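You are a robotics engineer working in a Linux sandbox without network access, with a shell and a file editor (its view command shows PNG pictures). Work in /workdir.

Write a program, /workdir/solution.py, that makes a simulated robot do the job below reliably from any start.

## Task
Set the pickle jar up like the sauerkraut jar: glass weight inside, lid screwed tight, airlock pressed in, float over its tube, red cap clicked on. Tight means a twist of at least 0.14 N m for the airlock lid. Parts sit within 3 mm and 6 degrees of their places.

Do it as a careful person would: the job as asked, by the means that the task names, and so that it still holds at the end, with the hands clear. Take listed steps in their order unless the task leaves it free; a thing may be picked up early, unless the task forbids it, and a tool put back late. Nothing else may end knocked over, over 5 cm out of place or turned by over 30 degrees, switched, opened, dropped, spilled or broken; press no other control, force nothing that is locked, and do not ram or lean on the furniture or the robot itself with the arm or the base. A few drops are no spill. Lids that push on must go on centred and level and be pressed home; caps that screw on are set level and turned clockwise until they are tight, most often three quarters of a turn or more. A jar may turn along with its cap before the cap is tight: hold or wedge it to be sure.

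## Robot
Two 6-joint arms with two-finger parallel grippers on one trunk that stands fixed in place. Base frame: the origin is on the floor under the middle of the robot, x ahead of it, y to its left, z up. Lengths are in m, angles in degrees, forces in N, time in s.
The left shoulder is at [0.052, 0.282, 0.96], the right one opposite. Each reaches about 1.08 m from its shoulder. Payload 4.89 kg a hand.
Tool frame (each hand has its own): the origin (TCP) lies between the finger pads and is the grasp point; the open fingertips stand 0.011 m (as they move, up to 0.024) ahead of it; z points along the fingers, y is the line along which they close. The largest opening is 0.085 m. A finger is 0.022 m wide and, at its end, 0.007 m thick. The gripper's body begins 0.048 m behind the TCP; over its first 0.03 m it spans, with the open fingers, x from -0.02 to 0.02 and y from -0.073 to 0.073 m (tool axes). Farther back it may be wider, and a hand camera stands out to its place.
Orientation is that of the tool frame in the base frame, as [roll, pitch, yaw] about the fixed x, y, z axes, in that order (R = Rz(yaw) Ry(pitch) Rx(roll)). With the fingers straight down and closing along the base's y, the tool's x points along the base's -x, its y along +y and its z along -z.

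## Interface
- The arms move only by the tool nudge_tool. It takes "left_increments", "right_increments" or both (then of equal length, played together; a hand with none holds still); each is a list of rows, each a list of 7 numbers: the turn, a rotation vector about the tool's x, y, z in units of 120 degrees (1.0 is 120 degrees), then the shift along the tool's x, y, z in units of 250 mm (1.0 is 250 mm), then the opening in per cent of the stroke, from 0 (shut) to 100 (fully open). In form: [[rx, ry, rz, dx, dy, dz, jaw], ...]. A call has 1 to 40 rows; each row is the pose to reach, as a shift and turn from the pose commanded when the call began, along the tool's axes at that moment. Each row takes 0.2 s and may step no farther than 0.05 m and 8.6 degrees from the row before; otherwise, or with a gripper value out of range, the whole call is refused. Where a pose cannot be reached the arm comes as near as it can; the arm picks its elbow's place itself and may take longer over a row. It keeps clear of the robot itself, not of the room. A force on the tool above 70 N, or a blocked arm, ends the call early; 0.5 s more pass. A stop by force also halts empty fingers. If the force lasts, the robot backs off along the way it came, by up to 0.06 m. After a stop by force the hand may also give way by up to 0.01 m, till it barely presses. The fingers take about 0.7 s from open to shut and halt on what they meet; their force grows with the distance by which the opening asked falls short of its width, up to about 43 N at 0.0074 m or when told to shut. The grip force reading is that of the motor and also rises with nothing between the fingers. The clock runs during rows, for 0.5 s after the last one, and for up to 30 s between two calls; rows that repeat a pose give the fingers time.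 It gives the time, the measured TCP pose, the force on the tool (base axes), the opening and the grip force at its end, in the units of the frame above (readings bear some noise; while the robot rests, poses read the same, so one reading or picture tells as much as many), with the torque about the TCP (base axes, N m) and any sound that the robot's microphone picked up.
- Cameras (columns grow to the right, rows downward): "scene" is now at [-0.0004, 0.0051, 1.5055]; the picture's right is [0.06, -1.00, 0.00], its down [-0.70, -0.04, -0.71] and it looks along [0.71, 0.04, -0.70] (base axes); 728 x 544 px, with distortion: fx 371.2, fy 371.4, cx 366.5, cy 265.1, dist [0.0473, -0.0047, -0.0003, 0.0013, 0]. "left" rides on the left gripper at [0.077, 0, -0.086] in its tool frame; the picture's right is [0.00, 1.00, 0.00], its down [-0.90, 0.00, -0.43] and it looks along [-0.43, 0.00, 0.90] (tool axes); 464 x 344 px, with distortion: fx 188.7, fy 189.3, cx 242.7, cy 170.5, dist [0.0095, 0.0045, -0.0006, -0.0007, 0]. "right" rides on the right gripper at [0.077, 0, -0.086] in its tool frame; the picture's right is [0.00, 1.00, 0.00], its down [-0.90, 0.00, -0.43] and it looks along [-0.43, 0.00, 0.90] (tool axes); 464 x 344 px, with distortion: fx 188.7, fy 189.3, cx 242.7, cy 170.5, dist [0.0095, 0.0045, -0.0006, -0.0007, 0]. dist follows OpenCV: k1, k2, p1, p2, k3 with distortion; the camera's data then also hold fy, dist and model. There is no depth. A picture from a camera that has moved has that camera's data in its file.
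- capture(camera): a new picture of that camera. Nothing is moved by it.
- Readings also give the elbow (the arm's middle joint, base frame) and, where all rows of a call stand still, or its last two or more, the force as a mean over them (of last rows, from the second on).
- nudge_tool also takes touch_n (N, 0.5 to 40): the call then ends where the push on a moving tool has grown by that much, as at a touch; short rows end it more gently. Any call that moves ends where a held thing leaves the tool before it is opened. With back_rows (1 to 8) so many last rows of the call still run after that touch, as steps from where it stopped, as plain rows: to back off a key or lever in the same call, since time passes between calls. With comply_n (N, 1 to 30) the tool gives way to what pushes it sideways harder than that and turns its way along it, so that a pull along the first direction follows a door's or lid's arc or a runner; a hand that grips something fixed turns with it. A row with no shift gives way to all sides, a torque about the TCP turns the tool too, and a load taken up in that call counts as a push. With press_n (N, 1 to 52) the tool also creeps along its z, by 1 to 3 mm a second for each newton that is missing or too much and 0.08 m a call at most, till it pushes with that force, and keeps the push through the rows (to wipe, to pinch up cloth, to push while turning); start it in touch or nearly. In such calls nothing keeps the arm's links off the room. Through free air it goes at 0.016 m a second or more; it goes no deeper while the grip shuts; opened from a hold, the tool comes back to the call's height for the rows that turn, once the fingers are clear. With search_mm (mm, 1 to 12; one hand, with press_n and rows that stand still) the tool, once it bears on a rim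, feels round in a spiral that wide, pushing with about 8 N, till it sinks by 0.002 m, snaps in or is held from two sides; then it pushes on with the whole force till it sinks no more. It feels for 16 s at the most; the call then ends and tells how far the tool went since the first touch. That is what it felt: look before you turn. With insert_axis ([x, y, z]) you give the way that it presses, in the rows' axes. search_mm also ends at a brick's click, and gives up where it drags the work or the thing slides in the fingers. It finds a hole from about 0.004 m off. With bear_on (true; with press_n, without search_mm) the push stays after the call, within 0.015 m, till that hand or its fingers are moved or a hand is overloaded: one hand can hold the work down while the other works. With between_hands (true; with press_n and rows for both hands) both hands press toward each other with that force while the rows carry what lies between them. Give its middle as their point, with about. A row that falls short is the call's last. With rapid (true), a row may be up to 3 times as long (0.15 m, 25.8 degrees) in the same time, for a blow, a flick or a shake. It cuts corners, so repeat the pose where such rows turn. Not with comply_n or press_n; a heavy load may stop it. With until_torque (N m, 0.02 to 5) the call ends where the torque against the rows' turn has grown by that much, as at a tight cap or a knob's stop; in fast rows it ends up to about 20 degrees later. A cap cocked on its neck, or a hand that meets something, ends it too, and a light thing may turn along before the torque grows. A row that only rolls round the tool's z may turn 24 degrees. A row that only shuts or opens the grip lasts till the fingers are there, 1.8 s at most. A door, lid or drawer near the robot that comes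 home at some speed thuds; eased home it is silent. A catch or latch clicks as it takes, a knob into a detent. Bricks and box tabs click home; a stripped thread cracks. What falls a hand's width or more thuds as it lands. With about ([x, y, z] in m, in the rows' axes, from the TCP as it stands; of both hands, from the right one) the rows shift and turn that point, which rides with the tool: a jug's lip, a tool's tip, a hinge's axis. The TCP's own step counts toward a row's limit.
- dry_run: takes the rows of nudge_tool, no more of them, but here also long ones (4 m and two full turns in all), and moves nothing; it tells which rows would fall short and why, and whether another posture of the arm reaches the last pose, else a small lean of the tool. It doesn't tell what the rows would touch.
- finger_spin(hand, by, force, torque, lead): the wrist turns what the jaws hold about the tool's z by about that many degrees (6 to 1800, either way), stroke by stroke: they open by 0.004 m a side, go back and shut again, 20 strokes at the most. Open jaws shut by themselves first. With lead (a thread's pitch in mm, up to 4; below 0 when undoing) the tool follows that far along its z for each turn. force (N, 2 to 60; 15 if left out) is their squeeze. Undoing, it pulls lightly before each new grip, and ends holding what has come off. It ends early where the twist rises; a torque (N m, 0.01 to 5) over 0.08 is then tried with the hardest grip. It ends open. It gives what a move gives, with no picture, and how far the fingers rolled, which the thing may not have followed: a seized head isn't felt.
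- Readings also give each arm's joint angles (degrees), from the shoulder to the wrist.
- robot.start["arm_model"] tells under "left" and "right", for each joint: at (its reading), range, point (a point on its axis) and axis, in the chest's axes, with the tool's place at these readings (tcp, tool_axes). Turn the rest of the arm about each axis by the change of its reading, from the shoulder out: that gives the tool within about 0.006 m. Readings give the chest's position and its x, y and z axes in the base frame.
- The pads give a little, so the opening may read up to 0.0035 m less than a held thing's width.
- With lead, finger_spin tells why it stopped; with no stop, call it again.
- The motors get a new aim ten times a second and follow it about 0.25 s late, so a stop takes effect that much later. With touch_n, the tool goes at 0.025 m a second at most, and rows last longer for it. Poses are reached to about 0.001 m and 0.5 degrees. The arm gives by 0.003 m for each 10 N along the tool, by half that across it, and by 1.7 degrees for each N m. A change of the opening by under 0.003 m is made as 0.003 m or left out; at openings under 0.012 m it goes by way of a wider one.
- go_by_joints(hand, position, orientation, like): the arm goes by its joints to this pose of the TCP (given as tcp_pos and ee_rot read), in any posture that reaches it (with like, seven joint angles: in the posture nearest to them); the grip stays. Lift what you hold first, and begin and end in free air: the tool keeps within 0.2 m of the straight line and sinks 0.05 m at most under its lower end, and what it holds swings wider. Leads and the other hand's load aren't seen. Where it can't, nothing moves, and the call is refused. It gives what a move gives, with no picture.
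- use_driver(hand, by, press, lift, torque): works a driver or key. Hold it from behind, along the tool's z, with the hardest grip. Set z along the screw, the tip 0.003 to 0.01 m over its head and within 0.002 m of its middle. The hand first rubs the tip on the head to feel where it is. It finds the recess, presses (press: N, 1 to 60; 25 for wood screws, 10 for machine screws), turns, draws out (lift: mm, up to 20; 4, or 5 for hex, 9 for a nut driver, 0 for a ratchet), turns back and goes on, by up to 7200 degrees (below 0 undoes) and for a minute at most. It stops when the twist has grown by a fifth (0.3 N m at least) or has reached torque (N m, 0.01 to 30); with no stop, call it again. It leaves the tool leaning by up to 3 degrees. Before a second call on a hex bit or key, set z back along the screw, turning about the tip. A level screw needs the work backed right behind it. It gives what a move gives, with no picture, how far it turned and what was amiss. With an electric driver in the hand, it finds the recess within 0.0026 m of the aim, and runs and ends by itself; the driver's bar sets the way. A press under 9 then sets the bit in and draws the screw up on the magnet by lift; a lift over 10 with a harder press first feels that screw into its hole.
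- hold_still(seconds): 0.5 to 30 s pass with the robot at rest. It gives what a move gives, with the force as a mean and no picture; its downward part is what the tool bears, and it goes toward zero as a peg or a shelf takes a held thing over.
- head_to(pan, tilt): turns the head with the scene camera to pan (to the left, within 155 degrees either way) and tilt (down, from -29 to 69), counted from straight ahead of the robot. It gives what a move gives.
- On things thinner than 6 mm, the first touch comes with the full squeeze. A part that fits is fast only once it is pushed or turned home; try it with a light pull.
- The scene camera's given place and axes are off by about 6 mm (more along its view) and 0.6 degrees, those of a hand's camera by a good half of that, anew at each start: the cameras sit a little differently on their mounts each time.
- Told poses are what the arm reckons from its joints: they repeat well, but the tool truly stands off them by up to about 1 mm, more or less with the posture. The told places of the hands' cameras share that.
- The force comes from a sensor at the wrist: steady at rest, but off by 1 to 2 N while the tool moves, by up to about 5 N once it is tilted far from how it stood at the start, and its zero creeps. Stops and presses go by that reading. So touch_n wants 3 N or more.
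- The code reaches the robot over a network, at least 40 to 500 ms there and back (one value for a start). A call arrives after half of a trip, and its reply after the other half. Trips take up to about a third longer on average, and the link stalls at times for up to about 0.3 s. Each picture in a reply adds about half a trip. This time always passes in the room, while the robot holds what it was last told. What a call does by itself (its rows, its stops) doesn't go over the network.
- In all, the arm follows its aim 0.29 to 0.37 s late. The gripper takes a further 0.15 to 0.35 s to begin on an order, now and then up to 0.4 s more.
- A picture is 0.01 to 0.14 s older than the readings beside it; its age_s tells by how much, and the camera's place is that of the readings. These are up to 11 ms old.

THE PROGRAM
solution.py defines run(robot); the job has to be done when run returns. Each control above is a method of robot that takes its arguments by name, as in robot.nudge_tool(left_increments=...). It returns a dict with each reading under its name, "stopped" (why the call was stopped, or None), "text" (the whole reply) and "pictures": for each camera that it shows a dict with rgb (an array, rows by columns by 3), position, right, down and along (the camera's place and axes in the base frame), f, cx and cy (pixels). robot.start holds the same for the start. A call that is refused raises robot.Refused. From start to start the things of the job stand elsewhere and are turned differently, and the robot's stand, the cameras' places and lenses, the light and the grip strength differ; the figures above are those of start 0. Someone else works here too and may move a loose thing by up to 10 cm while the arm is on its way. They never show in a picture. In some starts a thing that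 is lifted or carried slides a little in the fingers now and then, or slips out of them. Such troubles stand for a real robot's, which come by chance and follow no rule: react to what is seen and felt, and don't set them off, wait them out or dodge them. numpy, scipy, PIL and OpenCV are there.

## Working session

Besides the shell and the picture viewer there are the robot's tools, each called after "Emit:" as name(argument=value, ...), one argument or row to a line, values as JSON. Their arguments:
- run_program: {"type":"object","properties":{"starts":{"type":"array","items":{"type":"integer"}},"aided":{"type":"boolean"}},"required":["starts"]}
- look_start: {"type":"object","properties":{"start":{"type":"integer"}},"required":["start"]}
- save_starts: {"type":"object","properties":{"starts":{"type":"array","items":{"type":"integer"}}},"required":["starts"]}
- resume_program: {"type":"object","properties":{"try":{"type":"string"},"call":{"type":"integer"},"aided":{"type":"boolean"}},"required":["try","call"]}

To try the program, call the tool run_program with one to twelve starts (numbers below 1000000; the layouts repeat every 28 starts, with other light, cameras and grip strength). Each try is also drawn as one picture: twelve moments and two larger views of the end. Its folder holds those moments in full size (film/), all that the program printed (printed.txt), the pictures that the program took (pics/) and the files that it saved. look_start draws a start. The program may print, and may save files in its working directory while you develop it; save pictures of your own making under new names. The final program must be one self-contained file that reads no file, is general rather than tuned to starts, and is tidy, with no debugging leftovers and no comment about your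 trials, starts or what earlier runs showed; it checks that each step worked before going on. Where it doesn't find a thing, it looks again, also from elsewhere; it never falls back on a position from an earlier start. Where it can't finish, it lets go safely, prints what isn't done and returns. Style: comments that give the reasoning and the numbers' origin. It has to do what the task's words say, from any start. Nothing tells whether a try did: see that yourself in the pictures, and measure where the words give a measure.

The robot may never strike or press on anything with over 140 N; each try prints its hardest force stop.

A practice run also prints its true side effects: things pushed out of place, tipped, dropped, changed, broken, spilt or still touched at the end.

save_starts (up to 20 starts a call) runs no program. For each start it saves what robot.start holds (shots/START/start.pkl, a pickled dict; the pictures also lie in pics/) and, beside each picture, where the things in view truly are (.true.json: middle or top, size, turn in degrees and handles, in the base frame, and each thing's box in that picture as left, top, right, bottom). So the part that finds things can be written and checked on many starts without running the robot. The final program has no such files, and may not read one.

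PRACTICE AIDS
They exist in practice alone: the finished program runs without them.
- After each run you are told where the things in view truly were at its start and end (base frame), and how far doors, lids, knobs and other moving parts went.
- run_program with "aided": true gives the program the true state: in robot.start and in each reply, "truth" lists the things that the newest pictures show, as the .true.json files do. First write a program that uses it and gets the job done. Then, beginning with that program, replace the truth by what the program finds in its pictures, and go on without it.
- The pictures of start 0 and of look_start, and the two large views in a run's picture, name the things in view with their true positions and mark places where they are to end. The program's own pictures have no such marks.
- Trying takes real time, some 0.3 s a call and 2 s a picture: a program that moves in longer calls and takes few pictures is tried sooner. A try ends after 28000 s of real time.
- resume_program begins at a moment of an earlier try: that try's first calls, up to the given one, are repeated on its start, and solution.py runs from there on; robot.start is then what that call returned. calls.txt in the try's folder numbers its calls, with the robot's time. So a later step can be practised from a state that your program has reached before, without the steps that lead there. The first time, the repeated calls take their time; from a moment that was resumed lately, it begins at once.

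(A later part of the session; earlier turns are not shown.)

```bash
cd /workdir && sed -n 25,95p src/30_plan.py; cat src/55_fit.py
```

```text
    def __init__(self, side, p, R, width, opening, thing, cost):
        self.side, self.p, self.R, self.width, self.opening = side, p, R, width, opening
        self.thing, self.held, self.cost = thing, thing.seen_from(p, R), cost
        self.stopover = None  # the tool pose that lays the part down, if it can't go straight to the jar
        self.handover = None  # or how it passes to the other hand, which lays it down

    def onto(self, thing):
        """The tool pose of the same grip on the part at another place on the table."""
        turn = spin((thing.heading - self.thing.heading) * UP) if thing.lying else np.eye(3)
        return thing.middle + turn @ (self.p - self.thing.middle), turn @ self.R


def tilt_for(held):
    """The tool's tilt at which the part that it holds stands upright."""
    return math.degrees(math.atan2(-held.axis[0], -held.axis[2]))


def corner_drop(tilt):
    """How far a pad's lowest corner lies under the middle of its square end."""
    return PAD * (abs(math.cos(math.radians(tilt))) + abs(math.sin(math.radians(tilt))))


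def pose_costs(side, p, R, gap, things, rises, own=()):
    """What it costs to go straight down onto each tool pose; infinite where it can't be done.

    The pads need 1.5 mm beside other things and the rest of hand and arm 3 mm, as places are known
    to about 1 mm. More room than that is much cheaper, the more so the rougher the model is, and
    so are a bent elbow and a bent wrist. The things in own are those that the pads work on.
    """
    raised = p[:, None] + np.array(rises)[:, None] * UP
    q = joints_for(side, raised, R[:, None])
    costs = np.full(len(p), np.inf)
    ok = in_range(q).all(-1)
    if not ok.any():
        return costs
    raised, q, R = raised[ok], q[ok], R[ok, None]
    pads = room_for(placed(pad_spheres(gap), raised, R), things, floor=-np.inf).min(-1) - 0.0015
    hand = placed(hand_spheres(gap), raised, R)
    body = np.minimum(room_for(hand, things) - 0.003, room_for(hand, own, floor=-np.inf) + 0.005).min(-1)
    links = room_for(arm_spheres(side, q), [*things, *own]).min(-1) - 0.003
    cost = (3 * np.exp(-pads / 0.003) + 2.5 * np.exp(-body / 0.006) + 3.2 * np.exp(-links / 0.012)
            + 3.3 * np.exp(-q[..., 2].min(-1) / 10) + (abs(q[:, 0, 4] - 90) / 70) ** 2
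            + 0.3 * (q[:, 0, 5] / 170) ** 2)
    costs[ok] = np.where(np.min([pads, body, links], axis=0) > 0, cost, np.inf)
    return costs


def level_grips(lowest, width, tilt, headings):
    """Tool poses whose fingers close level about the vertical through a point, and reach down to it.

    The vertical runs through the middle of the pads' square ends, which gives a long line of
    contact at any tilt.
    """
    R = attitude(headings, tilt)
    return lowest + corner_drop(tilt) * UP - (fingertip(width) - PAD) * R[..., 2], R


def upright_grips(thing, tilt, headings=HEADINGS):
    """Tool poses that take a standing part as low as the fingers may."""
    width, lowest = HOLDS[thing.kind]
    return level_grips(thing.origin + lowest * UP, width, tilt, headings)


def lying_grips(thing, tilt, level, width):
    """Tool poses that take a part on its side at a level of its axis, rolled a little if need be."""
    R = frame(thing.axis, UP) @ attitude(np.array([0, 7, -7, 14, -14, 21, -21, 28, -28]) + (180 if tilt > 0 else 0), tilt)
    p = thing.origin + level * thing.axis - (fingertip(width) - PAD) * R[..., 2]
    outward = -unit(R[..., 2] - dot(R[..., 2], thing.axis)[:, None] * thing.axis)
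    low = placed(pad_spheres(width + 0.006), p, R)[..., 2].min(-1)
    shift = np.maximum(TABLE + 0.0025 - low, 0) / outward[:, 2]
    keep = shift < 0.007  # farther out, the pads would miss the part's widest line
# ---------------------------------------------------------------- fitting outlines

# The cylinders (radius, from, to) whose edges show in pictures, measured like SHAPES. Of the jar
# that is its brine, as the glass hardly shows.
OUTLINES = {
    "jar": [(0.038, 0.007, 0.0945), (0.0335, 0.1255, 0.1265)],
    "weight": [(0.0262, 0.001, 0.0102), (0.0083, 0.0115, 0.0275)],
    "lid": [(0.037, 0.0, 0.0175), (0.0127, 0.018, 0.032), (0.0088, 0.0325, 0.0333)],
    "airlock": [(0.0173, 0.0183, 0.0858), (0.015, 0.022, 0.0858), (0.003, 0.0, 0.018), (0.004, 0.022, 0.061)],
    "float": [(0.01125, 0.0005, 0.047)],
    "cap": [(0.0202, 0.0003, 0.0122)],
    "sauerkraut": [(0.040, 0.004, 0.098), (0.037, 0.112, 0.130), (0.0205, 0.205, 0.217)],
}
WOOD = unit(np.array([199.0, 153.0, 105.0]))  # the table's mean colour in pictures
# Shadows and grain change mostly the wood's brightness, so such a change counts only a quarter.
CONTRAST = np.eye(3) - 0.75 * np.outer(WOOD, WOOD)


class Prism:
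    """An upright piece of a thing, from the corners (x, y) of its base, counterclockwise."""

    def __init__(self, thing, base, low, high):
        self.thing, self.round = thing, len(base) > 4
        self.low, self.high = (thing.origin + np.insert(base, 2, z, axis=1) @ thing.axes.T for z in (low, high))
        self.corners = np.concatenate([self.low, self.high])

    def edges(self, eye):
        """The ends of the edges that can be seen from a point."""
        low, high, axis = self.low, self.high, self.thing.axis
        next_low, next_high = np.roll(low, -1, 0), np.roll(high, -1, 0)
        wall = dot(np.cross(next_low - low, axis), eye - low) > 0
        foot, top = wall | (dot(eye - low[0], axis) < 0), wall | (dot(eye - high[0], axis) > 0)
        side = wall != np.roll(wall, 1)
        return (np.concatenate([low[foot], high[top], low[side]]),
                np.concatenate([next_low[foot], next_high[top], high[side]]))


def prisms(thing):
    square = np.array([(1, 1), (-1, 1), (-1, -1), (1, -1)])
    if thing.kind == "block":
        return [Prism(thing, square * BLOCK[:2] / 2, 0.0, BLOCK[2])]
    if thing.kind == "stand":
        return [Prism(thing, square * [STAND_DEPTH, STAND_WIDTH], 0.0, 0.002)]
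    t = np.radians(np.arange(0, 360, 7.5))
    return [Prism(thing, radius * np.stack([np.cos(t), np.sin(t)], -1), low, high)
            for radius, low, high in OUTLINES[thing.kind]]


def finger_edges(gap):
    """The ends of the pads' edges that stand against the background, in the tool frame."""
    half, tip = gap / 2 + 0.00015, fingertip(gap) - 0.00015  # the sizes that calibrated pictures show
    line = np.array([(0.0087, half + 0.0076, tip - 0.006), (0.0087, half + 0.0076, tip), (0.0087, half, tip),
                     (-PAD, half, tip), (-PAD, half, tip - 0.030)])
    lines = np.array([line, line * [1, -1, 1]])
    return lines[:, :-1].reshape(-1, 3), lines[:, 1:].reshape(-1, 3)


class Outline:
    """Points on a model's edges, each with the picture's edges that lie across it."""

    STEP = 0.5  # px between samples across an edge

    def __init__(self, view, starts, ends, free, reach):
        self.view = view
        lengths = norm(view.pixels(ends) - view.pixels(starts))
        counts = np.clip(np.round(lengths / 2.5), 1, 60).astype(int)
        shares = np.concatenate([(np.arange(count) + 0.5) / count for count in counts])[:, None]
        starts, ends = np.repeat(starts, counts, 0), np.repeat(ends, counts, 0)
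        self.points = starts + shares * (ends - starts)
        pixels = view.pixels(self.points)
        along = unit(view.pixels(self.points + 1e-5 * unit(ends - starts)) - pixels)
        across = along[:, ::-1] * [1, -1]
        # How many px a point moves across its edge for each m that it moves in space.
        self.gradients = np.stack([dot(view.pixels(self.points + 1e-5 * e) - pixels, across) for e in np.eye(3)], -1) / 1e-5
        # Neighbours within 2.5 px share their errors, so they share their weight.
        self.weights = np.repeat(np.minimum(lengths / counts / 2.5, 1), counts) * (sample(free, pixels[None])[0] > 0.99)

        steps = np.arange(-reach - 1, reach + 1.1, self.STEP)
        line = pixels[:, None] + steps[:, None] * across[:, None]
        profile = sum(sample(view.rgb, line + k * along[:, None]) for k in (-1.5, 0, 1.5)) / 3
        slope = norm((profile[:, 2:] - profile[:, :-2]) @ CONTRAST) / (profile.mean((1, 2))[:, None] + 40)
        before, here, after = slope[:, :-2], slope[:, 1:-1], slope[:, 2:]
        peak = (here > before) & (here >= after) & (sample(free, line[:, 2:-2]) > 0.99)
        self.offsets = steps[2:-2] + peak * self.STEP * (after - before) / np.maximum(2 * (2 * here - before - after), 1e-9)
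        self.clearness = peak * here**2 / (here**2 + 0.035**2)  # grain and noise reach about 0.02

    def matches(self, shifts, blur):
        """How well each of the picture's edges matches its point, moved across by shifts."""
        return self.clearness * np.exp(-0.5 * ((self.offsets - shifts[:, None]) / blur) ** 2)

    def scores(self, shifts, blur):
        """How much of the outline lies on edges, for each column of shifts."""
        reach = (self.offsets.shape[1] - 1) / 2 * self.STEP
        steps = np.arange(-reach, reach + 0.1, self.STEP)
        table = np.stack([self.matches(np.full(len(shifts), s), blur).max(1) for s in steps], -1)
        index = np.round((shifts + reach) / self.STEP).astype(int)
        within = (index >= 0) & (index < len(steps))
        return self.weights @ (np.take_along_axis(table, index * within, 1) * within)


class Guess:
    """Things that move as one. freedom has a row (shift, turn) for each move that they may be off by."""

    def __init__(self, things, freedom, in_tool=False):
        self.things, self.freedom, self.in_tool = things, np.reshape(freedom, (-1, 6)), in_tool
        self.pivot, self.amounts = things[0].middle, np.zeros(len(self.freedom))
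        self.seen = self.support = 0.0

    def move(self, amounts):
        shift, turn = np.split(amounts @ self.freedom, 2)
        for thing in self.things:
            thing.origin = self.pivot + shift + spin(turn) @ (thing.origin - self.pivot)
            thing.axes = spin(turn) @ thing.axes
        self.pivot, self.amounts = self.pivot + shift, self.amounts + amounts

    def slopes(self, outline):
        """How many px each point of an outline moves across its edge for each unit of freedom."""
        points, gradients, view = outline.points, outline.gradients, outline.view
        if self.in_tool:
            points, gradients = (points - view.p) @ view.R, gradients @ view.R
        slopes = np.hstack([gradients, np.radians(np.cross(points - self.pivot, gradients))]) @ self.freedom.T
        return -slopes if self.things[0].kind == "camera" else slopes

    def outlines(self, view, others, reach):
        """The outlines in a view, without what nearer pieces hide. A camera is placed by the fingers."""
        if self.things[0].kind == "camera":
            if self.things[0] is not view.hand.mount:
                return []
            ends = (view.p + points @ view.R.T for points in finger_edges(view.gap))
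            return [Outline(view, *ends, view.past(fingers=False), reach)]
        eye, outlines = view.camera.origin, []
        own = [piece for thing in self.things for piece in prisms(thing.carried(view.p, view.R) if self.in_tool else thing)]
        solid = [piece for piece in own + [piece for thing in others for piece in prisms(thing)]
                 if piece.thing.kind not in ("airlock", "jar")]
        for piece in own:
            # The jar's rim lies inside the lid, though nearer to the eye than the lid's middle.
            away = norm(piece.corners.mean(0) - eye) + 0.01 * (piece.thing.kind == "jar")
            nearer = [other.corners for other in solid if norm(other.corners.mean(0) - eye) < away]
            outlines.append(Outline(view, *piece.edges(eye), view.past(nearer), reach))
        return outlines


def fit(views, guesses, things=()):
    """Moves the guesses so that their outlines lie on the edges in the views; things may hide them.

    Each guess first tries many poses within its freedom, as a part has several rims that could
    be taken for each other. Then all are refined together, each edge counting as far as it
    matches. Last, each is told how much of its outline was seen and what share lay on edges.
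    """
    def outlines_of(guess, reach):
        found = []
        for view in views:
            others = [thing.carried(view.p, view.R) if other.in_tool else thing for other in guesses
                      for thing in other.things if other is not guess and thing.kind != "camera"]
            found += guess.outlines(view, [*others, *things], reach)
        return found

    for guess in guesses:
        trials = np.random.default_rng(0).normal(size=(len(guess.freedom), 3000)) * np.linspace(0, 1.6, 3000)
        scores = sum(outline.scores(guess.slopes(outline) @ trials, 1.0) for outline in outlines_of(guess, 14))
        guess.move(trials[:, np.argmax(scores - 0.5 * np.sum(trials**2, 0))])

    for blurs in ((2.0, 1.6, 1.3, 1.0, 1.0), (1.0, 0.8, 0.7, 0.7, 0.7)):
        terms = [(guess, outline, np.hstack([other.slopes(outline) * (other is guess or other.things[0] is outline.view.hand.mount)
                                             for other in guesses]))
                 for guess in guesses for outline in outlines_of(guess, 5)]
        moved = np.concatenate([guess.amounts for guess in guesses])
        step = np.zeros(len(moved))
        for blur in blurs:
            normal, pull = np.eye(len(moved)), -moved
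            for _, outline, slopes in terms:
                shares = outline.matches(slopes @ step, blur)
                shares *= (outline.weights / (shares.sum(1) + 0.25))[:, None]  # a point may have no edge
                normal = normal + slopes.T @ (slopes * shares.sum(1)[:, None])
                pull = pull + slopes.T @ dot(shares, outline.offsets)
            step = np.linalg.solve(normal, pull)
        for guess, amounts in zip(guesses, np.split(step, np.cumsum([len(guess.amounts) for guess in guesses]))):
            guess.move(amounts)

    for guess in guesses:
        own = [(outline, slopes) for owner, outline, slopes in terms if owner is guess]
        guess.seen = sum(outline.weights.sum() for outline, _ in own)
        guess.support = sum(outline.weights @ outline.matches(slopes @ step, 1.0).max(1)
                            for outline, slopes in own) / max(guess.seen, 1)


def freedom(shifts=(), turns=()):
    """Rows for a Guess from the likely shifts and turns (rotation vectors)."""
    return [[*shift, 0, 0, 0] for shift in shifts] + [[0, 0, 0, *turn] for turn in turns]


def mount_guess(hand):
    """A hand's camera sits about 3 mm and 0.35 degrees off its told place."""
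    return Guess([hand.mount], freedom(0.0025 * np.eye(3), 0.3 * np.eye(3)), in_tool=True)


def table_guess(things, error):
    """Things on the table may be off sideways by about error; what is not round may be turned, too."""
    turns = [700 * error * UP] if things[0].lying or things[0].kind == "block" else []
    if things[0].kind == "stand":
        turns = [250 * error * UP]
    return Guess(things, freedom(error * np.eye(3)[:2], turns))


def grip_guess(held, error):
    """A held part may have slid along the pads by about error; a wide rim also shows a pivot between them."""
    turns = [(0, 1200 * error, 0)] if held.kind in ("lid", "cap") else []
    return Guess([held], freedom([(error, 0, 0), (0, 0.0003, 0), (0, 0, error)], turns), in_tool=True)
```

```bash
cd /workdir && cat src/60_find.py src/65_table.py
```

```text
# ---------------------------------------------------------------- finding things by colour

def colours_of(rgb):
    """How far each pixel has each colour, from 0 to 1.

    Colour is taken as log red/green and log green/blue, which shadows hardly change, and as
    light, the log of green. The table serves as the white balance: it is the warmest large
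    thing in view, and lies at (0.24, 0.35, 0). Measured so, the block lies at (0.30, 0.18, -0.7),
    the weight at (-0.03, 0.21, -0.1), pickles at (-0.02, 0.38, -0.4), the float at (0.53, 0.52),
    the cap at (0.91, 0.10) and airlock and lid at (0.04, 0.04). Gloss moves all towards white.
    """
    warmth = rgb[..., 0] - rgb[..., 2]
    warmth = warmth / max(np.percentile(warmth, 90), 1)
    red, green, blue = np.moveaxis(np.log(rgb + 8), -1, 0)
    table = warmth >= min(0.8, warmth.max())
    a, b = (x - np.clip(np.median(x[table]) - usual, -0.1, 0.1) for x, usual in ((red - green, 0.24), (green - blue, 0.35)))
    light = green - np.median(green[table])
    hue, saturation = np.degrees(np.arctan2(b, a)), np.hypot(a, b) + 1e-6
    wood = ramp(warmth, 0.4, 0.6)  # floor and shelves have less than half the table's warmth
    colours = {
        "wood": wood,
        "other": 1 - wood,
        "red": ramp(hue, 25, 17) * ramp(hue, -20, -10) * ramp(saturation, 0.12, 0.25),
        "orange": ramp(hue, 18, 26) * ramp(hue, 62, 54) * ramp(saturation, 0.52, 0.66),
        "olive": ramp(hue, 62, 76) * ramp(hue, 125, 110) * ramp(b, 0.18, 0.28),
        "teal": ramp(hue, 66, 86) * ramp(saturation, 0.04, 0.09) * ramp(b, 0.34, 0.26),
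        "white": ramp(saturation, 0.20, 0.10) * ramp(light, -0.7, -0.2),
        "grey": ramp(np.log(saturation), math.log(0.4), math.log(0.08)) * ramp(light, -0.7, -0.35),
        "brown": ramp(hue, 44, 35) * ramp(hue, 10, 18) * ramp(saturation, 0.62, 0.52) * ramp(light, 0.1, -0.3),
    }
    return {name: share.astype(np.float32) for name, share in colours.items()}


# The colour that each thing shows at some heights over its lowest point.
COLOURS = {
    "stand": [("other", 0.0), ("white", 0.002)],
    "sauerkraut": [("olive", 0.05), ("white", 0.13), ("red", 0.212)],
    "jar": [("olive", 0.02), ("olive", 0.055), ("olive", 0.09)],
    "closed jar": [("olive", 0.05), ("white", 0.129), ("white", 0.129)],
    "lid": [("white", 0.016)],
    "cap": [("red", 0.010)],
    "weight": [("teal", 0.007)],
    "float": [("orange", 0.006), ("orange", 0.017), ("orange", 0.04)],
    "block": [("brown", 0.026)],
    "airlock": [("grey", 0.0175)],
}
FINDING_ORDER = [kind for kind in COLOURS if kind != "closed jar"]


def poses_on_table(kind):
    """For each way in which a thing can rest on the table, its headings, with its middle over the origin."""
    if kind != "airlock":
        headings = {"block": range(0, 90, 10), "stand": range(0, 360, 5)}.get(kind, [0])
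        yield [Thing(kind, TABLE * UP, spin(heading * UP)) for heading in headings]
    if kind in ("airlock", "float", "cap"):
        lying = Thing(kind, UP).on_table(spin([0, 90, 0]))
        yield [lying.moved((0, 0), heading) for heading in range(0, 360, 10)]


def resting(part):
    """A part as it comes to rest on the table."""
    axis = unit(part.axis * [1, 1, 0]) if part.lying else UP * np.sign(part.axis[2])
    return part.on_table(spin(np.degrees(np.cross(part.axis, axis))))


def end_for_end(part):
    return part.on_table(spin(180 * (UP if part.lying else part.axes[:, 0])))


def section(thing, points):
    """How far level points are outside a thing's level section."""
    x, y, z = np.moveaxis((points - thing.origin) @ thing.axes, -1, 0)
    if thing.kind == "stand" and z.mean() > 0.001:  # of its plate, a strip 40 mm wide lies in the light
        return outside(abs(x + STAND_DEPTH - 0.02) - 0.02, abs(y) - STAND_WIDTH)
    if thing.kind in ("block", "stand"):
        half = BLOCK[:2] / 2 if thing.kind == "block" else (STAND_DEPTH, STAND_WIDTH)
        return outside(abs(x) - half[0], abs(y) - half[1])
    if thing.lying:
        return thing.distance(points)
    return np.hypot(x, y) - max([radius for radius, low, high in SHAPES[thing.kind] if low <= z.mean() <= high], default=-1)


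def hull(thing):
    """Corners of a convex body round a thing."""
    corners = [piece.corners for piece in prisms(thing)]
    if thing.kind == "stand":
        top = np.array([(STAND_TOP[0], y, STAND_TOP[1]) for y in (-STAND_WIDTH, STAND_WIDTH)])
        corners.append(thing.origin + top @ thing.axes.T)
    return np.concatenate(corners)


def within(corners, spots):
    """How far spots are inside a convex polygon whose corners run counterclockwise."""
    inward = unit(np.roll(corners, -1, 0) - corners)[:, ::-1] * [-1, 1]
    return np.min(spots[..., :2] @ inward.T - dot(corners, inward), axis=-1)


def right_way_round(views, part, others):
    """From -1 to 1, how well close views bear out that a float's or cap's open end is at its origin.

    A closed end is flat, so its log brightness keeps within 0.04 (rms) of an even slope, or within
    0.05 (float) or 0.13 (cap) while it stands in the gripper's shadow. A hollow gives twice that.
    """
    limit = 0.06 if part.lying else {"float": 0.11, "cap": 0.18}[part.kind]
    disc = np.array([(x, y, 1) for x in np.linspace(-1, 1, 15) for y in np.linspace(-1, 1, 15) if x * x + y * y <= 1])
    face = 0.8 * OUTLINES[part.kind][0][0] * disc[:, :2] @ part.axes[:, :2].T
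    for view in views:
        for end, sign in ((part.origin, 1), (part.origin + part.length * part.axis, -1)):
            sight, pixels = end - view.camera.origin, view.pixels(end + face)[None]
            if norm(sight) < 0.25 and sign * dot(unit(sight), part.axis) > 0.35:
                free = sample(view.past([hull(other) for other in others]), pixels)[0] > 0.99
                if free.mean() > 0.7:
                    light = np.log(sample(view.rgb[..., 0], pixels)[0, free] + 8)
                    uneven = np.std(light - disc[free] @ np.linalg.lstsq(disc[free], light, rcond=None)[0])
                    return sign * np.clip(math.log(uneven / limit + 1e-3) / 0.5, -1, 1)
    return 0.0


class Map:
    """A square of the table as the views show it from above."""

    def __init__(self, views, centre, half, cell):
        self.views, self.cell = views, cell
        self.colours = [colours_of(view.rgb) for view in views]
        self.spots = self.grid(half) + [*centre[:2], TABLE]

    def grid(self, half):
        steps = np.arange(-round(half / self.cell), round(half / self.cell) + 1) * self.cell
        return np.stack(np.meshgrid(steps, steps, [0.0], indexing="ij"), -1)[:, :, 0]

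    def away(self, point):
        return norm(self.spots[..., :2] - point[:2])

    def layer(self, colour, level, things):
        """At a height over each spot: the sum of the colour over the views, and how many views see there."""
        amount = seen = 0
        for view, colours in zip(self.views, self.colours):
            pixels = view.pixels(self.spots + level * UP)
            free = sample(view.past([hull(thing) for thing in things]), pixels)
            amount, seen = amount + free * sample(colours[colour], pixels), seen + free
        return amount, seen

    def table(self):
        """The corners of what may be table top and of what surely is.

        Those are the hulls of all that two views or more see as wood, and of its largest patch.
        """
        amount, seen = self.layer("wood", 0.0, [])
        wood = cv2.morphologyEx((amount > 0.5 * seen + 0.6).astype(np.uint8), cv2.MORPH_OPEN, np.ones((7, 7)))
        if not wood.any():
            raise Trouble("the table can't be seen")
        patches = cv2.connectedComponents(wood)[1]
        largest = patches == np.argmax(np.bincount(patches[wood > 0]))
        return [cv2.convexHull(self.spots[mask][:, :2].astype(np.float32))[:, 0] for mask in (wood > 0, largest)]

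    def scores(self, pose, layers):
        """For the pose over each spot: how much more of its colour lies within it than round it."""
        around, parts = self.grid(0.26 if pose.kind == "stand" else 0.06), []
        for level, *images in layers:
            away = section(pose, around + (TABLE + level) * UP)
            if away.min() < 0:
                means = []
                for mask in (away < -0.001, (away > 0.003) & (away < 0.012)):
                    amount, seen = (cv2.filter2D(image, -1, mask / mask.sum(), borderType=cv2.BORDER_CONSTANT) for image in images)
                    means.append(amount / (seen + 0.2))  # what is hardly seen counts less
                parts.append(means[0] - means[1])
        return np.mean(parts, 0)

    def candidates(self, kind, things, likely, known):
        """The likeliest poses of a thing by its colour, each with its score; its known pose is one of them."""
        found = []
        for poses in poses_on_table(kind):
            colours = [(COLOURS[kind][0][0], poses[0].waist[2] - TABLE)] if poses[0].lying else COLOURS[kind]
            layers = [(level, *self.layer(colour, level, things)) for colour, level in colours]
            scores = [self.scores(pose, layers) for pose in poses]
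            best, score = np.argmax(scores, 0), np.max(scores, 0) * likely
            if known and known.lying == poses[0].lying:
                found.append((score[self.away(known.middle) < 0.008].max(initial=0), known))
            for _ in range(3):
                at = np.unravel_index(np.argmax(score), score.shape)
                thing = poses[best[at]].moved(self.spots[at])
                turns = (0, 30, 60) if kind == "block" else (0,)  # its shadow blurs the block's heading
                found += [(score[at], thing.moved(thing.middle, turn)) for turn in turns]
                score[self.away(self.spots[at]) < 0.03] = 0
        least = max(0.1, 0.5 * max(score for score, _ in found))
        return [(score, thing) for score, thing in found if score > least]

    def locate(self, kind, last, things, likely):
        """A thing and what sits on it, where colour and outline agree best with the views; [] if nowhere.

        last lists them as they were last seen, if they were; likely weighs the map's spots. Colour
        score and edge support add up to over 0.9 for opaque things and to about 0.6 at the least
        for those of glass, and stay well under that at wrong places.
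        """
        known, best, most = last[0] if last else None, [], 0.0
        shape = "closed jar" if any(part.kind == "lid" for part in last[1:]) else kind
        for score, pose in self.candidates(shape, things, likely, known):
            for option in (pose, end_for_end(pose)) if kind in ("lid", "airlock", "float", "cap") else (pose,):
                group = [Thing(kind, option.origin, option.axes)] + [part.moved(option.origin) for part in last[1:]]
                for error in (0.003,) if pose is known else (0.007, 0.003):
                    guess = table_guess(group, error)
                    fit(self.views, [guess], things)
                merit = score + guess.support
                if merit < (0.5 if kind in ("jar", "airlock", "sauerkraut") else 0.75):
                    continue
                if kind in ("float", "cap"):
                    merit += 0.1 * right_way_round(self.views, group[0], things)
                if known and norm(group[0].middle - known.middle) < 0.03:  # most often nothing has moved
                    merit += 0.12 + 0.015 * dot(group[0].axis, known.axis) + 0.02 * (pose is known)
                elif group[0].inverted:
                    merit -= 0.03
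                if merit > most:
                    best, most = group, merit
                    self.merit = score, guess.support
        return best


def shows(views, part):
    """Whether a part is at its place on the jar: edges and colour give over 0.6 then, else under 0.5."""
    chart, (colour, level) = Map(views, part.origin, 0.04, 0.002), COLOURS[part.kind][-1]
    level += part.origin[2] - TABLE
    amount, seen = chart.layer(colour, level, [])
    inside = section(part, chart.spots + level * UP) < -0.002
    guess = Guess([Thing(part.kind, part.origin)], freedom(0.0015 * np.eye(3)))
    fit(views, [guess])
    return guess.support + 0.4 * amount[inside].sum() / (seen[inside].sum() + 1) > 0.55


# ---------------------------------------------------------------- keeping track of the table

PARK = np.array([0.42, -0.42, 1.12])  # of the right hand: out of the other's way
# Where the right hand looks from in a survey: x, y, yaw, tilt and opening. Between them, these
# views and their mirror images see behind the jars and the stand; the different openings show
# the fingers at different places, which ties the camera's mount down.
SURVEY = [(0.54, -0.17, 0, 12, 0.085), (0.72, -0.20, 0, 26, 0.03), (0.84, -0.16, 70, 10, 0.06)]
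SURVEY_MIDDLE = 0.08  # the y of the mirror between them
SURVEY_HEIGHT = 1.11  # 0.1 m over the tallest thing, the leaflet's stand


class Table:
    """What stands where, and the looks that keep this up to date."""

    def __init__(self, robot):
        self.robot = robot
        self.hands = {side: Hand(robot, side) for side in MIRROR}
        self.things = {}
        self.seated = []  # the parts that are on the jar
        self.doubtful = None  # the part that may have slipped into its seat or out of it
        self.corners = self.sure_corners = None  # of the table top
        self.surveys = 0

    def around(self, *but):
        """For each hand, the things in its way."""
        things = [thing for kind, thing in self.things.items() if kind not in but]
        return {side: things + [Thing("idle hand", PARK * MIRROR[OTHER[side]])] for side in MIRROR}

    def group(self, kind):
        """A thing as last seen, with all that sits on it."""
        return [self.things[part] for part in [kind, *(self.seated if kind == "jar" else ())] if part in self.things]

    def in_seat(self, kind):
        """A part as it is set on the jar; the lid is then still to be screwed down."""
        return Thing(kind, self.things["jar"].origin + (RESTS if kind == "lid" else SEATS)[kind] * UP)

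    def seat(self, kind):
        """Notes that a part is on the jar. The weight is then hidden and in nobody's way."""
        self.unseat(kind)
        self.seated.append(kind)
        if kind != "weight":
            self.things[kind] = self.in_seat(kind)

    def unseat(self, kind):
        """Forgets where a part is."""
        self.seated = [part for part in self.seated if part != kind]
        self.things.pop(kind, None)

    def park(self, hand):
        if norm(hand.p - PARK * MIRROR[hand.side]) > 0.01:
            hand.travel(PARK * MIRROR[hand.side], attitude(0, 0), [*self.things.values(), self.hands[OTHER[hand.side]].bulk])

    def turn_to(self, side):
        """One hand works at a time; the other is parked."""
        self.park(self.hands[OTHER[side]])
        return self.hands[side]

    def likely(self, chart, kind):
        """How likely a thing is to be at each spot: on the table, and the parts within reach and near the jar."""
        weights = ramp(within(self.corners, chart.spots), -0.05, -0.02)
        if kind in SEATS:
            weights = weights * ramp(reach_to(chart.spots), 1.25, 1.05)
            if "jar" in self.things:
                weights = weights * ramp(chart.away(self.things["jar"].origin), 0.7, 0.35)
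        return weights

    def survey(self):
        """Looks over the table with both hands and finds everything; what is missed is sought from other places."""
        views = []
        for _ in range(2):
            shift = np.array([(0.0, 0.0), (-0.06, 0.07), (-0.03, -0.07)][self.surveys % 3])
            self.surveys += 1
            for side, mirror in MIRROR.items():
                hand = self.turn_to(side)
                for x, y, yaw, tilt, hand.opening in SURVEY:
                    p = np.array([x + shift[0], y + shift[1], SURVEY_HEIGHT]) * mirror + [0, SURVEY_MIDDLE, 0]
                    hand.travel(p, attitude(mirror[1] * yaw, tilt), self.around()[side])
                    views.append(hand.look())
            if self.find_all(views):
                return

    def find_all(self, views):
        """Finds the things from the large to the small, as those hide these. Tells whether all were there."""
        mounts = [hand.calibration for hand in self.hands.values()]
        fit(views, mounts)
        chart = Map(views, (0.8, 0.2), 0.6, 0.004)  # all that the arms reach
        self.corners, self.sure_corners = chart.table()
        groups, complete = [], True
        for kind in FINDING_ORDER:
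            if kind in self.seated and kind != self.doubtful:
                continue
            found = []
            if kind in self.seated and not shows(views, self.in_seat(kind)):
                self.unseat(kind)
            if kind not in self.seated:
                found = chart.locate(kind, self.group(kind), sum(groups, []), self.likely(chart, kind))
                self.note("survey", kind, found and chart.merit)
            if found:
                self.things.update({thing.kind: thing for thing in found})
                groups.append(found)
            elif kind == self.doubtful and "jar" in self.things and shows(views, self.in_seat(kind)):
                self.seat(kind)
            else:
                complete = False
                if kind in SEATS:
                    self.things.pop(kind, None)
        # Things seen from several sides tell the rest about how the cameras sit.
        fit(views, mounts + [table_guess(group, 0.002) for group in groups])
        return complete

    def overlook(self, hand, kind):
        """Looks at a thing from well over it, so that it stands against the table."""
        spot, base = self.things[kind].middle, ARM_BASE * MIRROR[hand.side]
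        outward = unit((spot - base) * [1, 1, 0])
        R = attitude(math.degrees(math.atan2(outward[1], outward[0])), 12)
        places = [np.append((spot - back * outward)[:2], SURVEY_HEIGHT - 0.05) for back in (0.06, 0.12, 0.18, 0.24)]
        p = next((p for p in places if in_range(joints_for(hand.side, p, R))), places[-1])
        hand.travel(p, R, self.around()[hand.side])
        return hand.look()

    def look_at(self, hand, kind, also=lambda view: True):
        """Finds a thing anew in a view that passes a further test: from where the hand is, else from over it."""
        for look in (hand.look, lambda: self.overlook(hand, kind)):
            view = look()
            if self.find_again(view, kind) and also(view):
                return
        raise Trouble(f"the {kind} is not seen as it should be")

    def has_moved(self, hand, kind):
        """Looks at a thing, and tells whether it is so far from its last place that plans must be made anew."""
        last = self.things[kind]
        self.look_at(hand, kind)
        return norm(self.things[kind].origin - last.origin) > 0.006 or angle_between(self.things[kind].axis, last.axis) > 6

    def find_again(self, view, kind):
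        """Seeks a thing within 0.14 m of its last place: someone may have moved it by 0.1 m."""
        last, hand = self.group(kind), view.hand
        others = [thing for thing in self.things.values() if thing not in last]
        if hand.held:
            self.check_grip(view)
            others.append(hand.part)
        chart = Map([view], last[0].middle, 0.14, 0.002)
        found = chart.locate(kind, last, others, self.likely(chart, kind))
        self.things.update({thing.kind: thing for thing in found})
        self.note("look", kind, found and chart.merit)
        return bool(found)

    def check_grip(self, view):
        """Corrects the held part's place in the fingers, by much only where the picture shows a slide.

        Lid and cap show wide, sharp rims. The outlines of weight and float fit nearly as well some
        mm off, so a slide has to fit much better to be believed. The clear airlock can't be placed.
        """
        held = view.hand.held
        if held.kind == "airlock":
            return
        steps = 0.007 * np.arange(-2, 3)  # a fit reaches about 5 mm this close to the camera
        stayed = grip_guess(Thing(held.kind, held.origin, held.axes), 0.0004)
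        slides = [grip_guess(Thing(held.kind, held.origin + [x, 0, z], held.axes), 0.003) for x in steps for z in steps]
        for guess in (stayed, *slides):
            fit([view], [guess])
        slid = max(slides, key=lambda guess: guess.support * (guess.seen > 0.6 * stayed.seen))
        better = slid.support > stayed.support + (0.04 if held.kind in ("lid", "cap") else 0.15)
        view.hand.held = (slid if better else stayed).things[0]
        self.note("grip", held.kind, stayed.support, slid.support, slid.things[0].middle - held.middle)

    def free_spots(self, thing):
        """Up to four spots to lay a part down: with room round them, close by and well within reach."""
        steps = np.arange(-0.3, 0.31, 0.02)
        spots = self.things["jar"].origin + np.stack(np.meshgrid(steps, steps, [0.017]), -1).reshape(-1, 3)
        spots = spots[within(self.sure_corners, spots) > 0.08]
        clear = np.min([other.distance(spots) for other in self.things.values() if other.kind != thing.kind], axis=0)
        rank = -3 * np.minimum(clear, 0.11) + 0.5 * norm(spots - thing.middle) + 3 * np.maximum(spots[:, 0] - 0.8, 0)
        chosen = []
        for i in np.argsort(rank):
            if clear[i] > 0.06 and all(norm(spots[i] - spot) > 0.08 for spot in chosen):
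                chosen.append(spots[i])
        return chosen[:4]

    def note(self, *a):
        pass
```

```bash
cd /workdir && cat src/70_job.py; cat dev/trace.py; cat dev/ed.py
```

```text
# ---------------------------------------------------------------- the job

# How far off the jar's axis each part still goes into its seat, as measured by touch.
PLAY = {"weight": 0.0025, "lid": 0.0013, "airlock": 0.0012, "cap": 0.0005}
LEAD = 0.004  # how far the lid sinks in a turn, measured likewise


def probes(play):
    """Level offsets at which to try a seat, each the likeliest one if all before it have missed.

    The arm lands about 0.5 mm off its aim at random, so a miss only halves the chance of a place.
    """
    steps = play * np.arange(-9, 9.1, 0.25)
    spots = np.stack(np.meshgrid(steps, steps, [0.0]), -1).reshape(-1, 3)
    chance = np.exp(-norm(spots) / (1.5 * play))
    for _ in range(84):  # by then, the tries have covered 6 times the play all round
        aim = spots[np.argmax(chance)]
        yield aim
        chance *= 1 - 0.5 * np.exp(-0.5 * (norm(spots - aim) / play) ** 2)


class Job(Table):
    """The steps of the work. Each may be called again after a Trouble, and goes on from where things are."""

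    # ---- taking and laying down

    def fetch(self, kind):
        """Takes a part so that it can be seated, after laying it down elsewhere if need be. Gives the hand."""
        for needed in ("jar", kind):
            if needed not in self.things:
                raise Trouble(f"the {needed} can't be found")
        for _ in range(8):
            part = self.things[kind]
            grip = best_grip(part, self.things["jar"], self.free_spots(part), self.around(kind))
            hand = self.turn_to(grip.side)
            hand.opening = grip.opening
            hand.travel(grip.p + LOOK_HEIGHT * UP, grip.R, self.around()[grip.side])
            if self.has_moved(hand, kind):
                continue
            if not self.close_on(hand, self.things[kind], *grip.onto(self.things[kind]), grip.width, LOOK_HEIGHT):
                self.look_at(hand, kind)
                continue
            del self.things[kind]
            hand.line(hand.p + 0.03 * UP, step=0.008)
            if grip.handover:
                hand = self.hand_over(hand, *grip.handover)
            elif grip.stopover:
                self.lay_down(hand, *grip.stopover)
            else:
                return hand
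            self.look_at(hand, kind)
        raise Trouble(f"the {kind} can't be caught")

    def close_on(self, hand, part, p, R, width, height):
        """Goes down from a height over a part and grips it. Comes back up empty if it isn't there."""
        opening = hand.opening
        hand.travel(p + height * UP, R, self.around()[hand.side])
        if not hand.lower(p + 0.002 * UP, R):
            hand.settle(p, R)
            hand.jaws(0)
            if abs(hand.gap - width) < 0.003:
                hand.held, hand.width, hand.source = part.seen_from(hand.p, hand.R), hand.gap, (hand.p, hand.R)
                hand.held.origin[1] -= hand.held.middle[1]  # the fingers centre it between them
                return True
            hand.jaws(opening)
        self.note("missed", part.kind, hand.p - p)
        hand.line(p + height * UP, R)
        return False

    def hand_over(self, giver, taking, p, R, facing):
        """Passes the lid to the other hand, which sets it down the right way up. Gives that hand."""
        taker = self.hands[taking.side]
        giver.travel(p, R, self.around()[giver.side])
        self.check_grip(giver.look())
        lid, taker.opening = giver.part, FULLY_OPEN
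        p = lid.origin - facing @ taking.held.origin
        taker.travel(p + STAND_OFF * lid.axis, facing, [*self.things.values(), giver.bulk])
        if not taker.lower(p, facing):
            taker.jaws(0)
        if abs(taker.gap - giver.width) > 0.003:
            taker.jaws(FULLY_OPEN)
            taker.line(p + STAND_OFF * lid.axis)
            self.park(taker)
            raise Trouble("the other hand does not catch the lid")
        taker.held, taker.width, taker.source = lid.seen_from(taker.p, taker.R), taker.gap, (taking.p, taking.R)
        giver.let_go(STAND_OFF, -lid.axis)
        self.park(giver)
        self.lay_down(taker, *taker.source)
        return taker

    def lay_down(self, hand, p, R):
        """Sets the held part on the table at a tool pose."""
        kind = hand.held.kind
        hand.travel(p + 0.03 * UP, R, self.around()[hand.side])
        if not hand.lower(p - 0.012 * UP, R):
            raise Trouble(f"the {kind} did not meet the table")
        self.things[kind] = resting(hand.part)
        hand.let_go()

    def free_hands(self):
        """Puts back what a hand still carries, lets go of what rests already, and parks the hands."""
        for hand in self.hands.values():
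            if not hand.holds:
                hand.held = None
            elif hand.held.kind in self.things:
                hand.relieve()
                hand.let_go()
            else:
                self.lay_down(hand, *hand.source)
        for hand in self.hands.values():
            self.park(hand)

    # ---- seating

    def bring(self, hand):
        """Brings the held part close over its rim on the jar. Gives the tool's pose for each height of the part."""
        kind = hand.held.kind
        for _ in range(5):
            around = self.around()[hand.side]
            costs = seat_costs(hand.held, hand.side, self.things["jar"], around)
            if np.isinf(costs.min()):
                raise Trouble(f"the {kind} can't reach the jar as it is held")
            heading = HEADINGS[np.argmin(costs)]

            def pose(level, offset=0.0):
                return seat_pose(hand.held, self.things["jar"].origin + level * UP + offset, heading)

            hand.travel(*pose(RIMS[kind] + HOVER), around)
            if not self.has_moved(hand, "jar"):
                hand.travel(*pose(RIMS[kind] + HOVER), self.around()[hand.side])
                hand.tare()
                if hand.lower(*pose(RIMS[kind] + 0.004)):
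                    hand.line(*pose(RIMS[kind] + HOVER))
                    continue
                return pose
        raise Trouble(f"the {kind} won't line up with the jar")

    def sink(self, hand):
        """Lowers the held part into its seat; where it lands on the rim, it tries close by.

        Lifting between the tries, rather than rubbing, keeps the jar from being dragged along.
        """
        kind = hand.held.kind
        for count, offset in enumerate(probes(PLAY[kind])):
            if count % 12 == 0:  # the part may have slid, or the jar have been moved
                pose = self.bring(hand)
            hand.settle(*pose(RIMS[kind] + 0.003, offset))
            touched = hand.lower(*pose(RESTS[kind] - 0.010, offset))
            level = hand.part.origin[2] - TABLE
            self.note("probe", kind, offset, level)
            if level < (RIMS[kind] + RESTS[kind]) / 2:
                if not touched or level > RESTS[kind] + 0.009:
                    raise Trouble(f"the {kind} does not rest in its seat")
                return self.seat(kind)
        raise Trouble(f"the {kind} finds no way in")

    def confirm(self, hand, kind):
        """Looks whether a part that was let go is in its seat."""
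        self.look_at(hand, "jar", lambda view: shows([view], self.in_seat(kind)))

    def put_weight(self):
        if "weight" not in self.seated:
            hand = self.fetch("weight")
            self.sink(hand)
            hand.let_go()
            self.confirm(hand, "weight")

    def put_lid(self):
        if "lid" not in self.seated:
            hand = self.fetch("lid")
            self.sink(hand)
            hand.let_go(0.04)
            self.confirm(hand, "lid")
        self.screw_lid()

    def grip_lid(self):
        """Takes the lid on the jar by its rim. Gives the hand and how far it can turn from there."""
        for _ in range(5):
            side, tilt, first, last = best_stroke(self.things["lid"], self.around())
            hand = self.turn_to(side)
            hand.opening = FULLY_OPEN
            p, R = upright_grips(self.things["lid"], tilt, first)
            hand.travel(p + 0.04 * UP, R, self.around()[side])
            if self.has_moved(hand, "jar"):
                continue
            hand.tare()
            lid = self.things["lid"]
            if self.close_on(hand, lid, *upright_grips(lid, tilt, first), HOLDS["lid"][0], 0.04):
                return hand, first - last
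        raise Trouble("the lid on the jar can't be caught")

    def screw_lid(self):
        """Turns the lid clockwise, stroke by stroke, until it resists with well over 0.14 N m.

        The thread runs with 0.04 N m and gets tight after about a turn and a quarter. Bearing
        down with 12 N wedges the jar on the table against about 0.3 N m; beyond that it turns
        along, which spares the thread. The twist is read at rest after each piece of a stroke,
        as a stop by torque would take it off before it could be read.
        """
        turned_by, push, twists = 0.0, 12.0, [0.0]
        while turned_by < 900:
            hand, sweep = self.grip_lid()
            lid, tight = self.things["lid"], False
            while sweep > 5 and not tight:
                angles = np.arange(5.0, min(sweep, 60 if turned_by < 350 else 20) + 1, 5.0)
                centre, turns = hand.part.origin, spin(-angles[:, None] * UP)
                hand.follow(centre + turns @ (hand.p - centre), turns @ hand.R,
                            press_n=push, insert_axis=(-UP @ hand.R).tolist())
                turned_by, sweep = turned_by + angles[-1], sweep - angles[-1]
                lid.origin[2] = max(TABLE + SEATS["lid"], lid.origin[2] - LEAD * angles[-1] / 360)
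                twists.append(hand.twist)
                tight = twists[-1] > 0.22 or min(twists[-2:]) > 0.18  # the reading is good to 0.03 N m
                if min(twists[-2:]) > 0.10:  # the jar turns along too soon: wedge it harder
                    push = min(push + 4, 24)
                self.note("turn", turned_by, twists[-1], hand.push, hand.part.origin[2] - TABLE, (hand.part.origin - lid.origin)[:2] * 1000, (hand.force - hand.unloaded[0])[:2], hand.part.axis[:2] * 57)
            hand.relieve()
            for thing in self.group("jar"):  # the jar has followed the fingers
                thing.origin[:2] = hand.part.origin[:2]
            hand.let_go(0.04)
            if tight:
                lid.origin[2] = TABLE + SEATS["lid"]
                return
        raise Trouble("the lid does not get tight")

    def press_pose(self, kind, opening):
        """The hand and tool pose that set the fingertips best on a seated part's top."""
        top, options = self.things[kind].origin + self.things[kind].length * UP, []
        for side, around in self.around().items():
            others, stack = split_stack(self.things["jar"], around)
            parked = norm(self.hands[side].p - PARK * MIRROR[side]) < 0.01
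            for tilt in (0, 12, -12, 24, -24):
                R = attitude(HEADINGS, tilt)
                p = top - R @ [PAD * np.sign(tilt), 0, fingertip(opening)]  # the tips' lowest edge
                costs = pose_costs(side, p, R, opening, others, (-0.003, 0.03), stack) + abs(tilt) / 20 + 0.5 * parked
                options.append((costs.min(), side, p[np.argmin(costs)], R[np.argmin(costs)]))
        cost, side, p, R = min(options, key=lambda option: option[0])
        if np.isinf(cost):
            raise Trouble(f"there is no room to press the {kind} home")
        return self.turn_to(side), p, R

    def press_home(self, kind, opening):
        """Presses on a part's top with the fingertips; push fits take 45 N at the most."""
        for _ in range(5):
            hand, p, R = self.press_pose(kind, opening)
            hand.opening, p = opening, p - self.things["jar"].origin
            hand.travel(self.things["jar"].origin + p + 0.03 * UP, R, self.around()[hand.side])
            if not self.has_moved(hand, "jar"):
                break
        else:
            raise Trouble("the jar keeps moving")
        p = self.things["jar"].origin + p
        hand.travel(p + 0.03 * UP, R, self.around()[hand.side])
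        hand.tare()
        touched = hand.lower(p - 0.010 * UP, R) and -0.006 < hand.p[2] - p[2] < 0.010
        reached = hand.press(48) if touched else 0.0
        home = abs(hand.p[2] - p[2]) < 0.003
        self.note("pressed", kind, touched, reached, hand.snapped, hand.p[2] - p[2])
        hand.line(p + 0.03 * UP)
        if not touched:
            self.unseat(kind)
        if not (touched and (hand.snapped or (reached > 48 and home))):
            raise Trouble(f"the {kind} does not go home")
        return hand

    def click_in(self, kind, force, opening):
        """Seats a push fit and presses it: as held with up to force, and then with the fingertips if need be."""
        if kind not in self.seated:
            hand = self.fetch(kind)
            self.sink(hand)
            self.note("press", hand.press(force), hand.snapped)
            snapped = hand.snapped
            if kind == "airlock" and not snapped and self.doubtful != kind:
                # Its stem rests as low beside the lid's boss as in it, so it is first taken anew.
                self.unseat(kind)
                raise Trouble("the airlock does not snap in")
            hand.let_go(0.04)
            if snapped:
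                return
        hand = self.press_home(kind, opening)
        if not hand.snapped:  # it may have been home before
            self.confirm(hand, kind)

    def put_airlock(self):
        self.click_in("airlock", 45, 0.026)  # so opened, the tips stand on its rim

    def put_float(self):
        if "float" not in self.seated:
            hand = self.fetch("float")
            pose = self.bring(hand)
            hand.settle(*pose(RIMS["float"] + 0.003))
            if hand.lower(*pose(FLOAT_DROP)):
                if hand.part.origin[2] - TABLE < RIMS["float"] - 0.01:  # its closed end has met the tube
                    self.lay_down(hand, *hand.source)
                    self.things["float"] = end_for_end(self.things["float"])
                raise Trouble("the float does not pass over the tube")
            # It has 3.5 mm of play, bounces by about 1 mm and can't be reached once it is in, so the
            # move is repeated until the arm happens to land within 0.5 mm.
            for count in range(20):
                hand.wait()
                if norm((hand.part.middle - self.things["jar"].origin)[:2]) < 0.0005:
                    break
                hand.line(*pose(FLOAT_DROP))
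            self.note("drop", count, (hand.part.middle - self.things["jar"].origin)[:2] * 1000)
            # Nothing is felt when all is well, so only a look can show that the jar has been moved.
            last = self.things["jar"].origin
            if self.find_again(hand.look(), "jar") and norm(self.things["jar"].origin - last) > 0.01:
                raise Trouble("the jar is no longer under the float")
            self.seat("float")
            hand.let_go(0.04)
            self.confirm(hand, "float")

    def put_cap(self):
        self.click_in("cap", 14, 0.0)  # the pads slide on the cap from about 28 N

    def carry_out(self, kind, step):
        """Tries a step up to eight times, each time after freeing the hands and a new survey."""
        for attempt in range(8):
            try:
                if attempt:
                    self.free_hands()
                    self.doubtful = kind
                if attempt or not self.things:
                    self.survey()
                step()
                self.doubtful = None
                return True
            except (Trouble, self.robot.Refused) as trouble:
                print(f"Setting the {kind}: {trouble}.")
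        return False


def run(robot):
    job = Job(robot)
    steps = [("weight", job.put_weight, "glass weight inside"), ("lid", job.put_lid, "lid screwed tight"),
             ("airlock", job.put_airlock, "airlock pressed in"), ("float", job.put_float, "float over its tube"),
             ("cap", job.put_cap, "red cap clicked on")]
    while steps and job.carry_out(*steps[0][:2]):
        del steps[0]
    for _ in range(2):
        try:
            job.free_hands()
            break
        except (Trouble, robot.Refused) as trouble:
            print(f"Clearing the hands: {trouble}.")
    print("Not done: " + ", ".join(words for _, _, words in steps) + "." if steps else "The pickle jar is set up.")


# ---- development wrapper: logs pictures, beliefs and (if given) the truth; never steers
import pickle,traceback,builtins,time
np.set_printoptions(precision=4,suppress=True,linewidth=200)
NAMES={'pickle jar':'jar','glass weight':'weight','airlock lid':'lid','airlock':'airlock','airlock float':'float','airlock cap':'cap','drying block':'block','sauerkraut jar':'sauerkraut','chew tower leaflet':'stand'}
LOG=[]; OUT=open('out.txt','w'); STATE={'t':0,'T':{}}
def _f(x):
    if isinstance(x,(float,np.floating)): return '%.4g'%x
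    if isinstance(x,(tuple,list,np.ndarray)): return '('+' '.join(_f(y) for y in x)+')'
    return str(x)
def log(*a): builtins.print('[%.0f]'%STATE['t'],*[_f(x) for x in a],file=OUT,flush=True)
def print(*a):
    log('PRINT',*a); builtins.print(*a)
Table.note=lambda s,*a: log(*a)
class Spy:
    def __init__(s,r): s.r=r; s.Refused=r.Refused; s.start=dict(r.start)
    def __getattr__(s,n):
        def f(**k):
            rep=getattr(s.r,n)(**k)
            if n!='capture':
                STATE['t']=rep['t']
                t=' ; '.join(l for l in rep['text'].split('\n') if l.startswith(('heard','stopped')) and 'asked' not in l)
                if t: log('EVENT',t[:160])
            else:
                job=STATE['job']; cam=k['camera']; h=job.hands[cam]; STATE['T']={NAMES[t['name']]:t for t in rep.get('truth') or [] if t['name'] in NAMES}; STATE.setdefault('A',{}).update(STATE['T'])
                LOG.append(dict(tag='%.0f'%STATE['t'],cam=cam,pic=rep['pictures'][cam],truth=rep.get('truth'),poses={s:(h.p.copy(),h.R.copy(),h.gap) for s,h in job.hands.items()},mount=(h.mount.origin.copy(),h.mount.axes.copy()),
                    held=(h.held.kind,h.held.origin.copy(),h.held.axes.copy()) if h.held else None,things={k:(t.origin.copy(),t.axes.copy()) for k,t in job.things.items()},seated=list(job.seated)))
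            return rep
        return f
def _err(th,T):
    t=T.get(th.kind)
    return None if t is None else ((th.middle-t['centre'])*1e3).round(1)
def _wrap(cls,name,after):
    g=getattr(cls,name)
    def f(self,*a):
        pre={k:t.middle for k,t in self.things.items()}; r=g(self,*a); after(self,r,pre,*a); return r
    setattr(cls,name,f)
def _again(job,r,pre,view,kind):
    LOG[-1]['tag']+=' at '+kind; th=job.things[kind]; d=norm(th.middle-pre[kind]); e=_err(th,STATE['T'])
    if e is not None: log('  ERR',kind+'+'*(len(job.group(kind))>1),e[:2],'BIG' if norm(e[:2])>3 else '')
    if d>0.008: log('  MOVED',kind,d)
    h=view.hand
    if h.held and h.held.kind in STATE['T']:
        e=_err(h.part,STATE['T']); tl=STATE['T'][h.held.kind]['tilt']; log('  HELD',h.held.kind,e,'tilt',tl,angle_between(h.part.axis,UP),'BIG' if norm(e)>2.5 else '')
_wrap(Table,'find_again',_again)
def _all(job,r,pre,views):
    if STATE.get('A'): log('SURVEY',r,*['%s %.1f'%(k,norm(_err(t,STATE['A'])[:2])) for k,t in job.things.items() if k in STATE['A'] and k!='stand'])
    else: log('SURVEY',r)
_wrap(Table,'find_all',_all)
_wrap(Job,'close_on',lambda job,r,pre,hand,part,p,R,w,h: r and log('gripped',part.kind,hand.side,'tilt %.0f'%tilt_for(hand.held),'w',w))
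_wrap(Job,'lay_down',lambda job,r,pre,hand,p,R: log('LAID'))
_init=Job.__init__
def _new(self,robot): _init(self,robot); STATE['job']=self
Job.__init__=_new
_run=run
def run(robot):
    try: _run(Spy(robot))
    except Exception: print('CRASH',traceback.format_exc()[-900:])
    log('END cpu %.0f'%time.process_time())
    pickle.dump(LOG,open('log.pkl','wb'))
def sub(f,a,b,n=1):
    f=f if '/' in f else [g for g in __import__('glob').glob('/workdir/src/*.py') if f in g][0]
    s=open(f).read(); assert s.count(a)>=1,(f,a); open(f,'w').write(s.replace(a,b) if n==0 else s.replace(a,b,n))
def between(f,a,b,new):
    "replaces from a up to (not including) b"
    f=f if '/' in f else [g for g in __import__('glob').glob('/workdir/src/*.py') if f in g][0]
    s=open(f).read(); i=s.index(a); j=s.index(b,i) if b else len(s); open(f,'w').write(s[:i]+new+s[j:])
```

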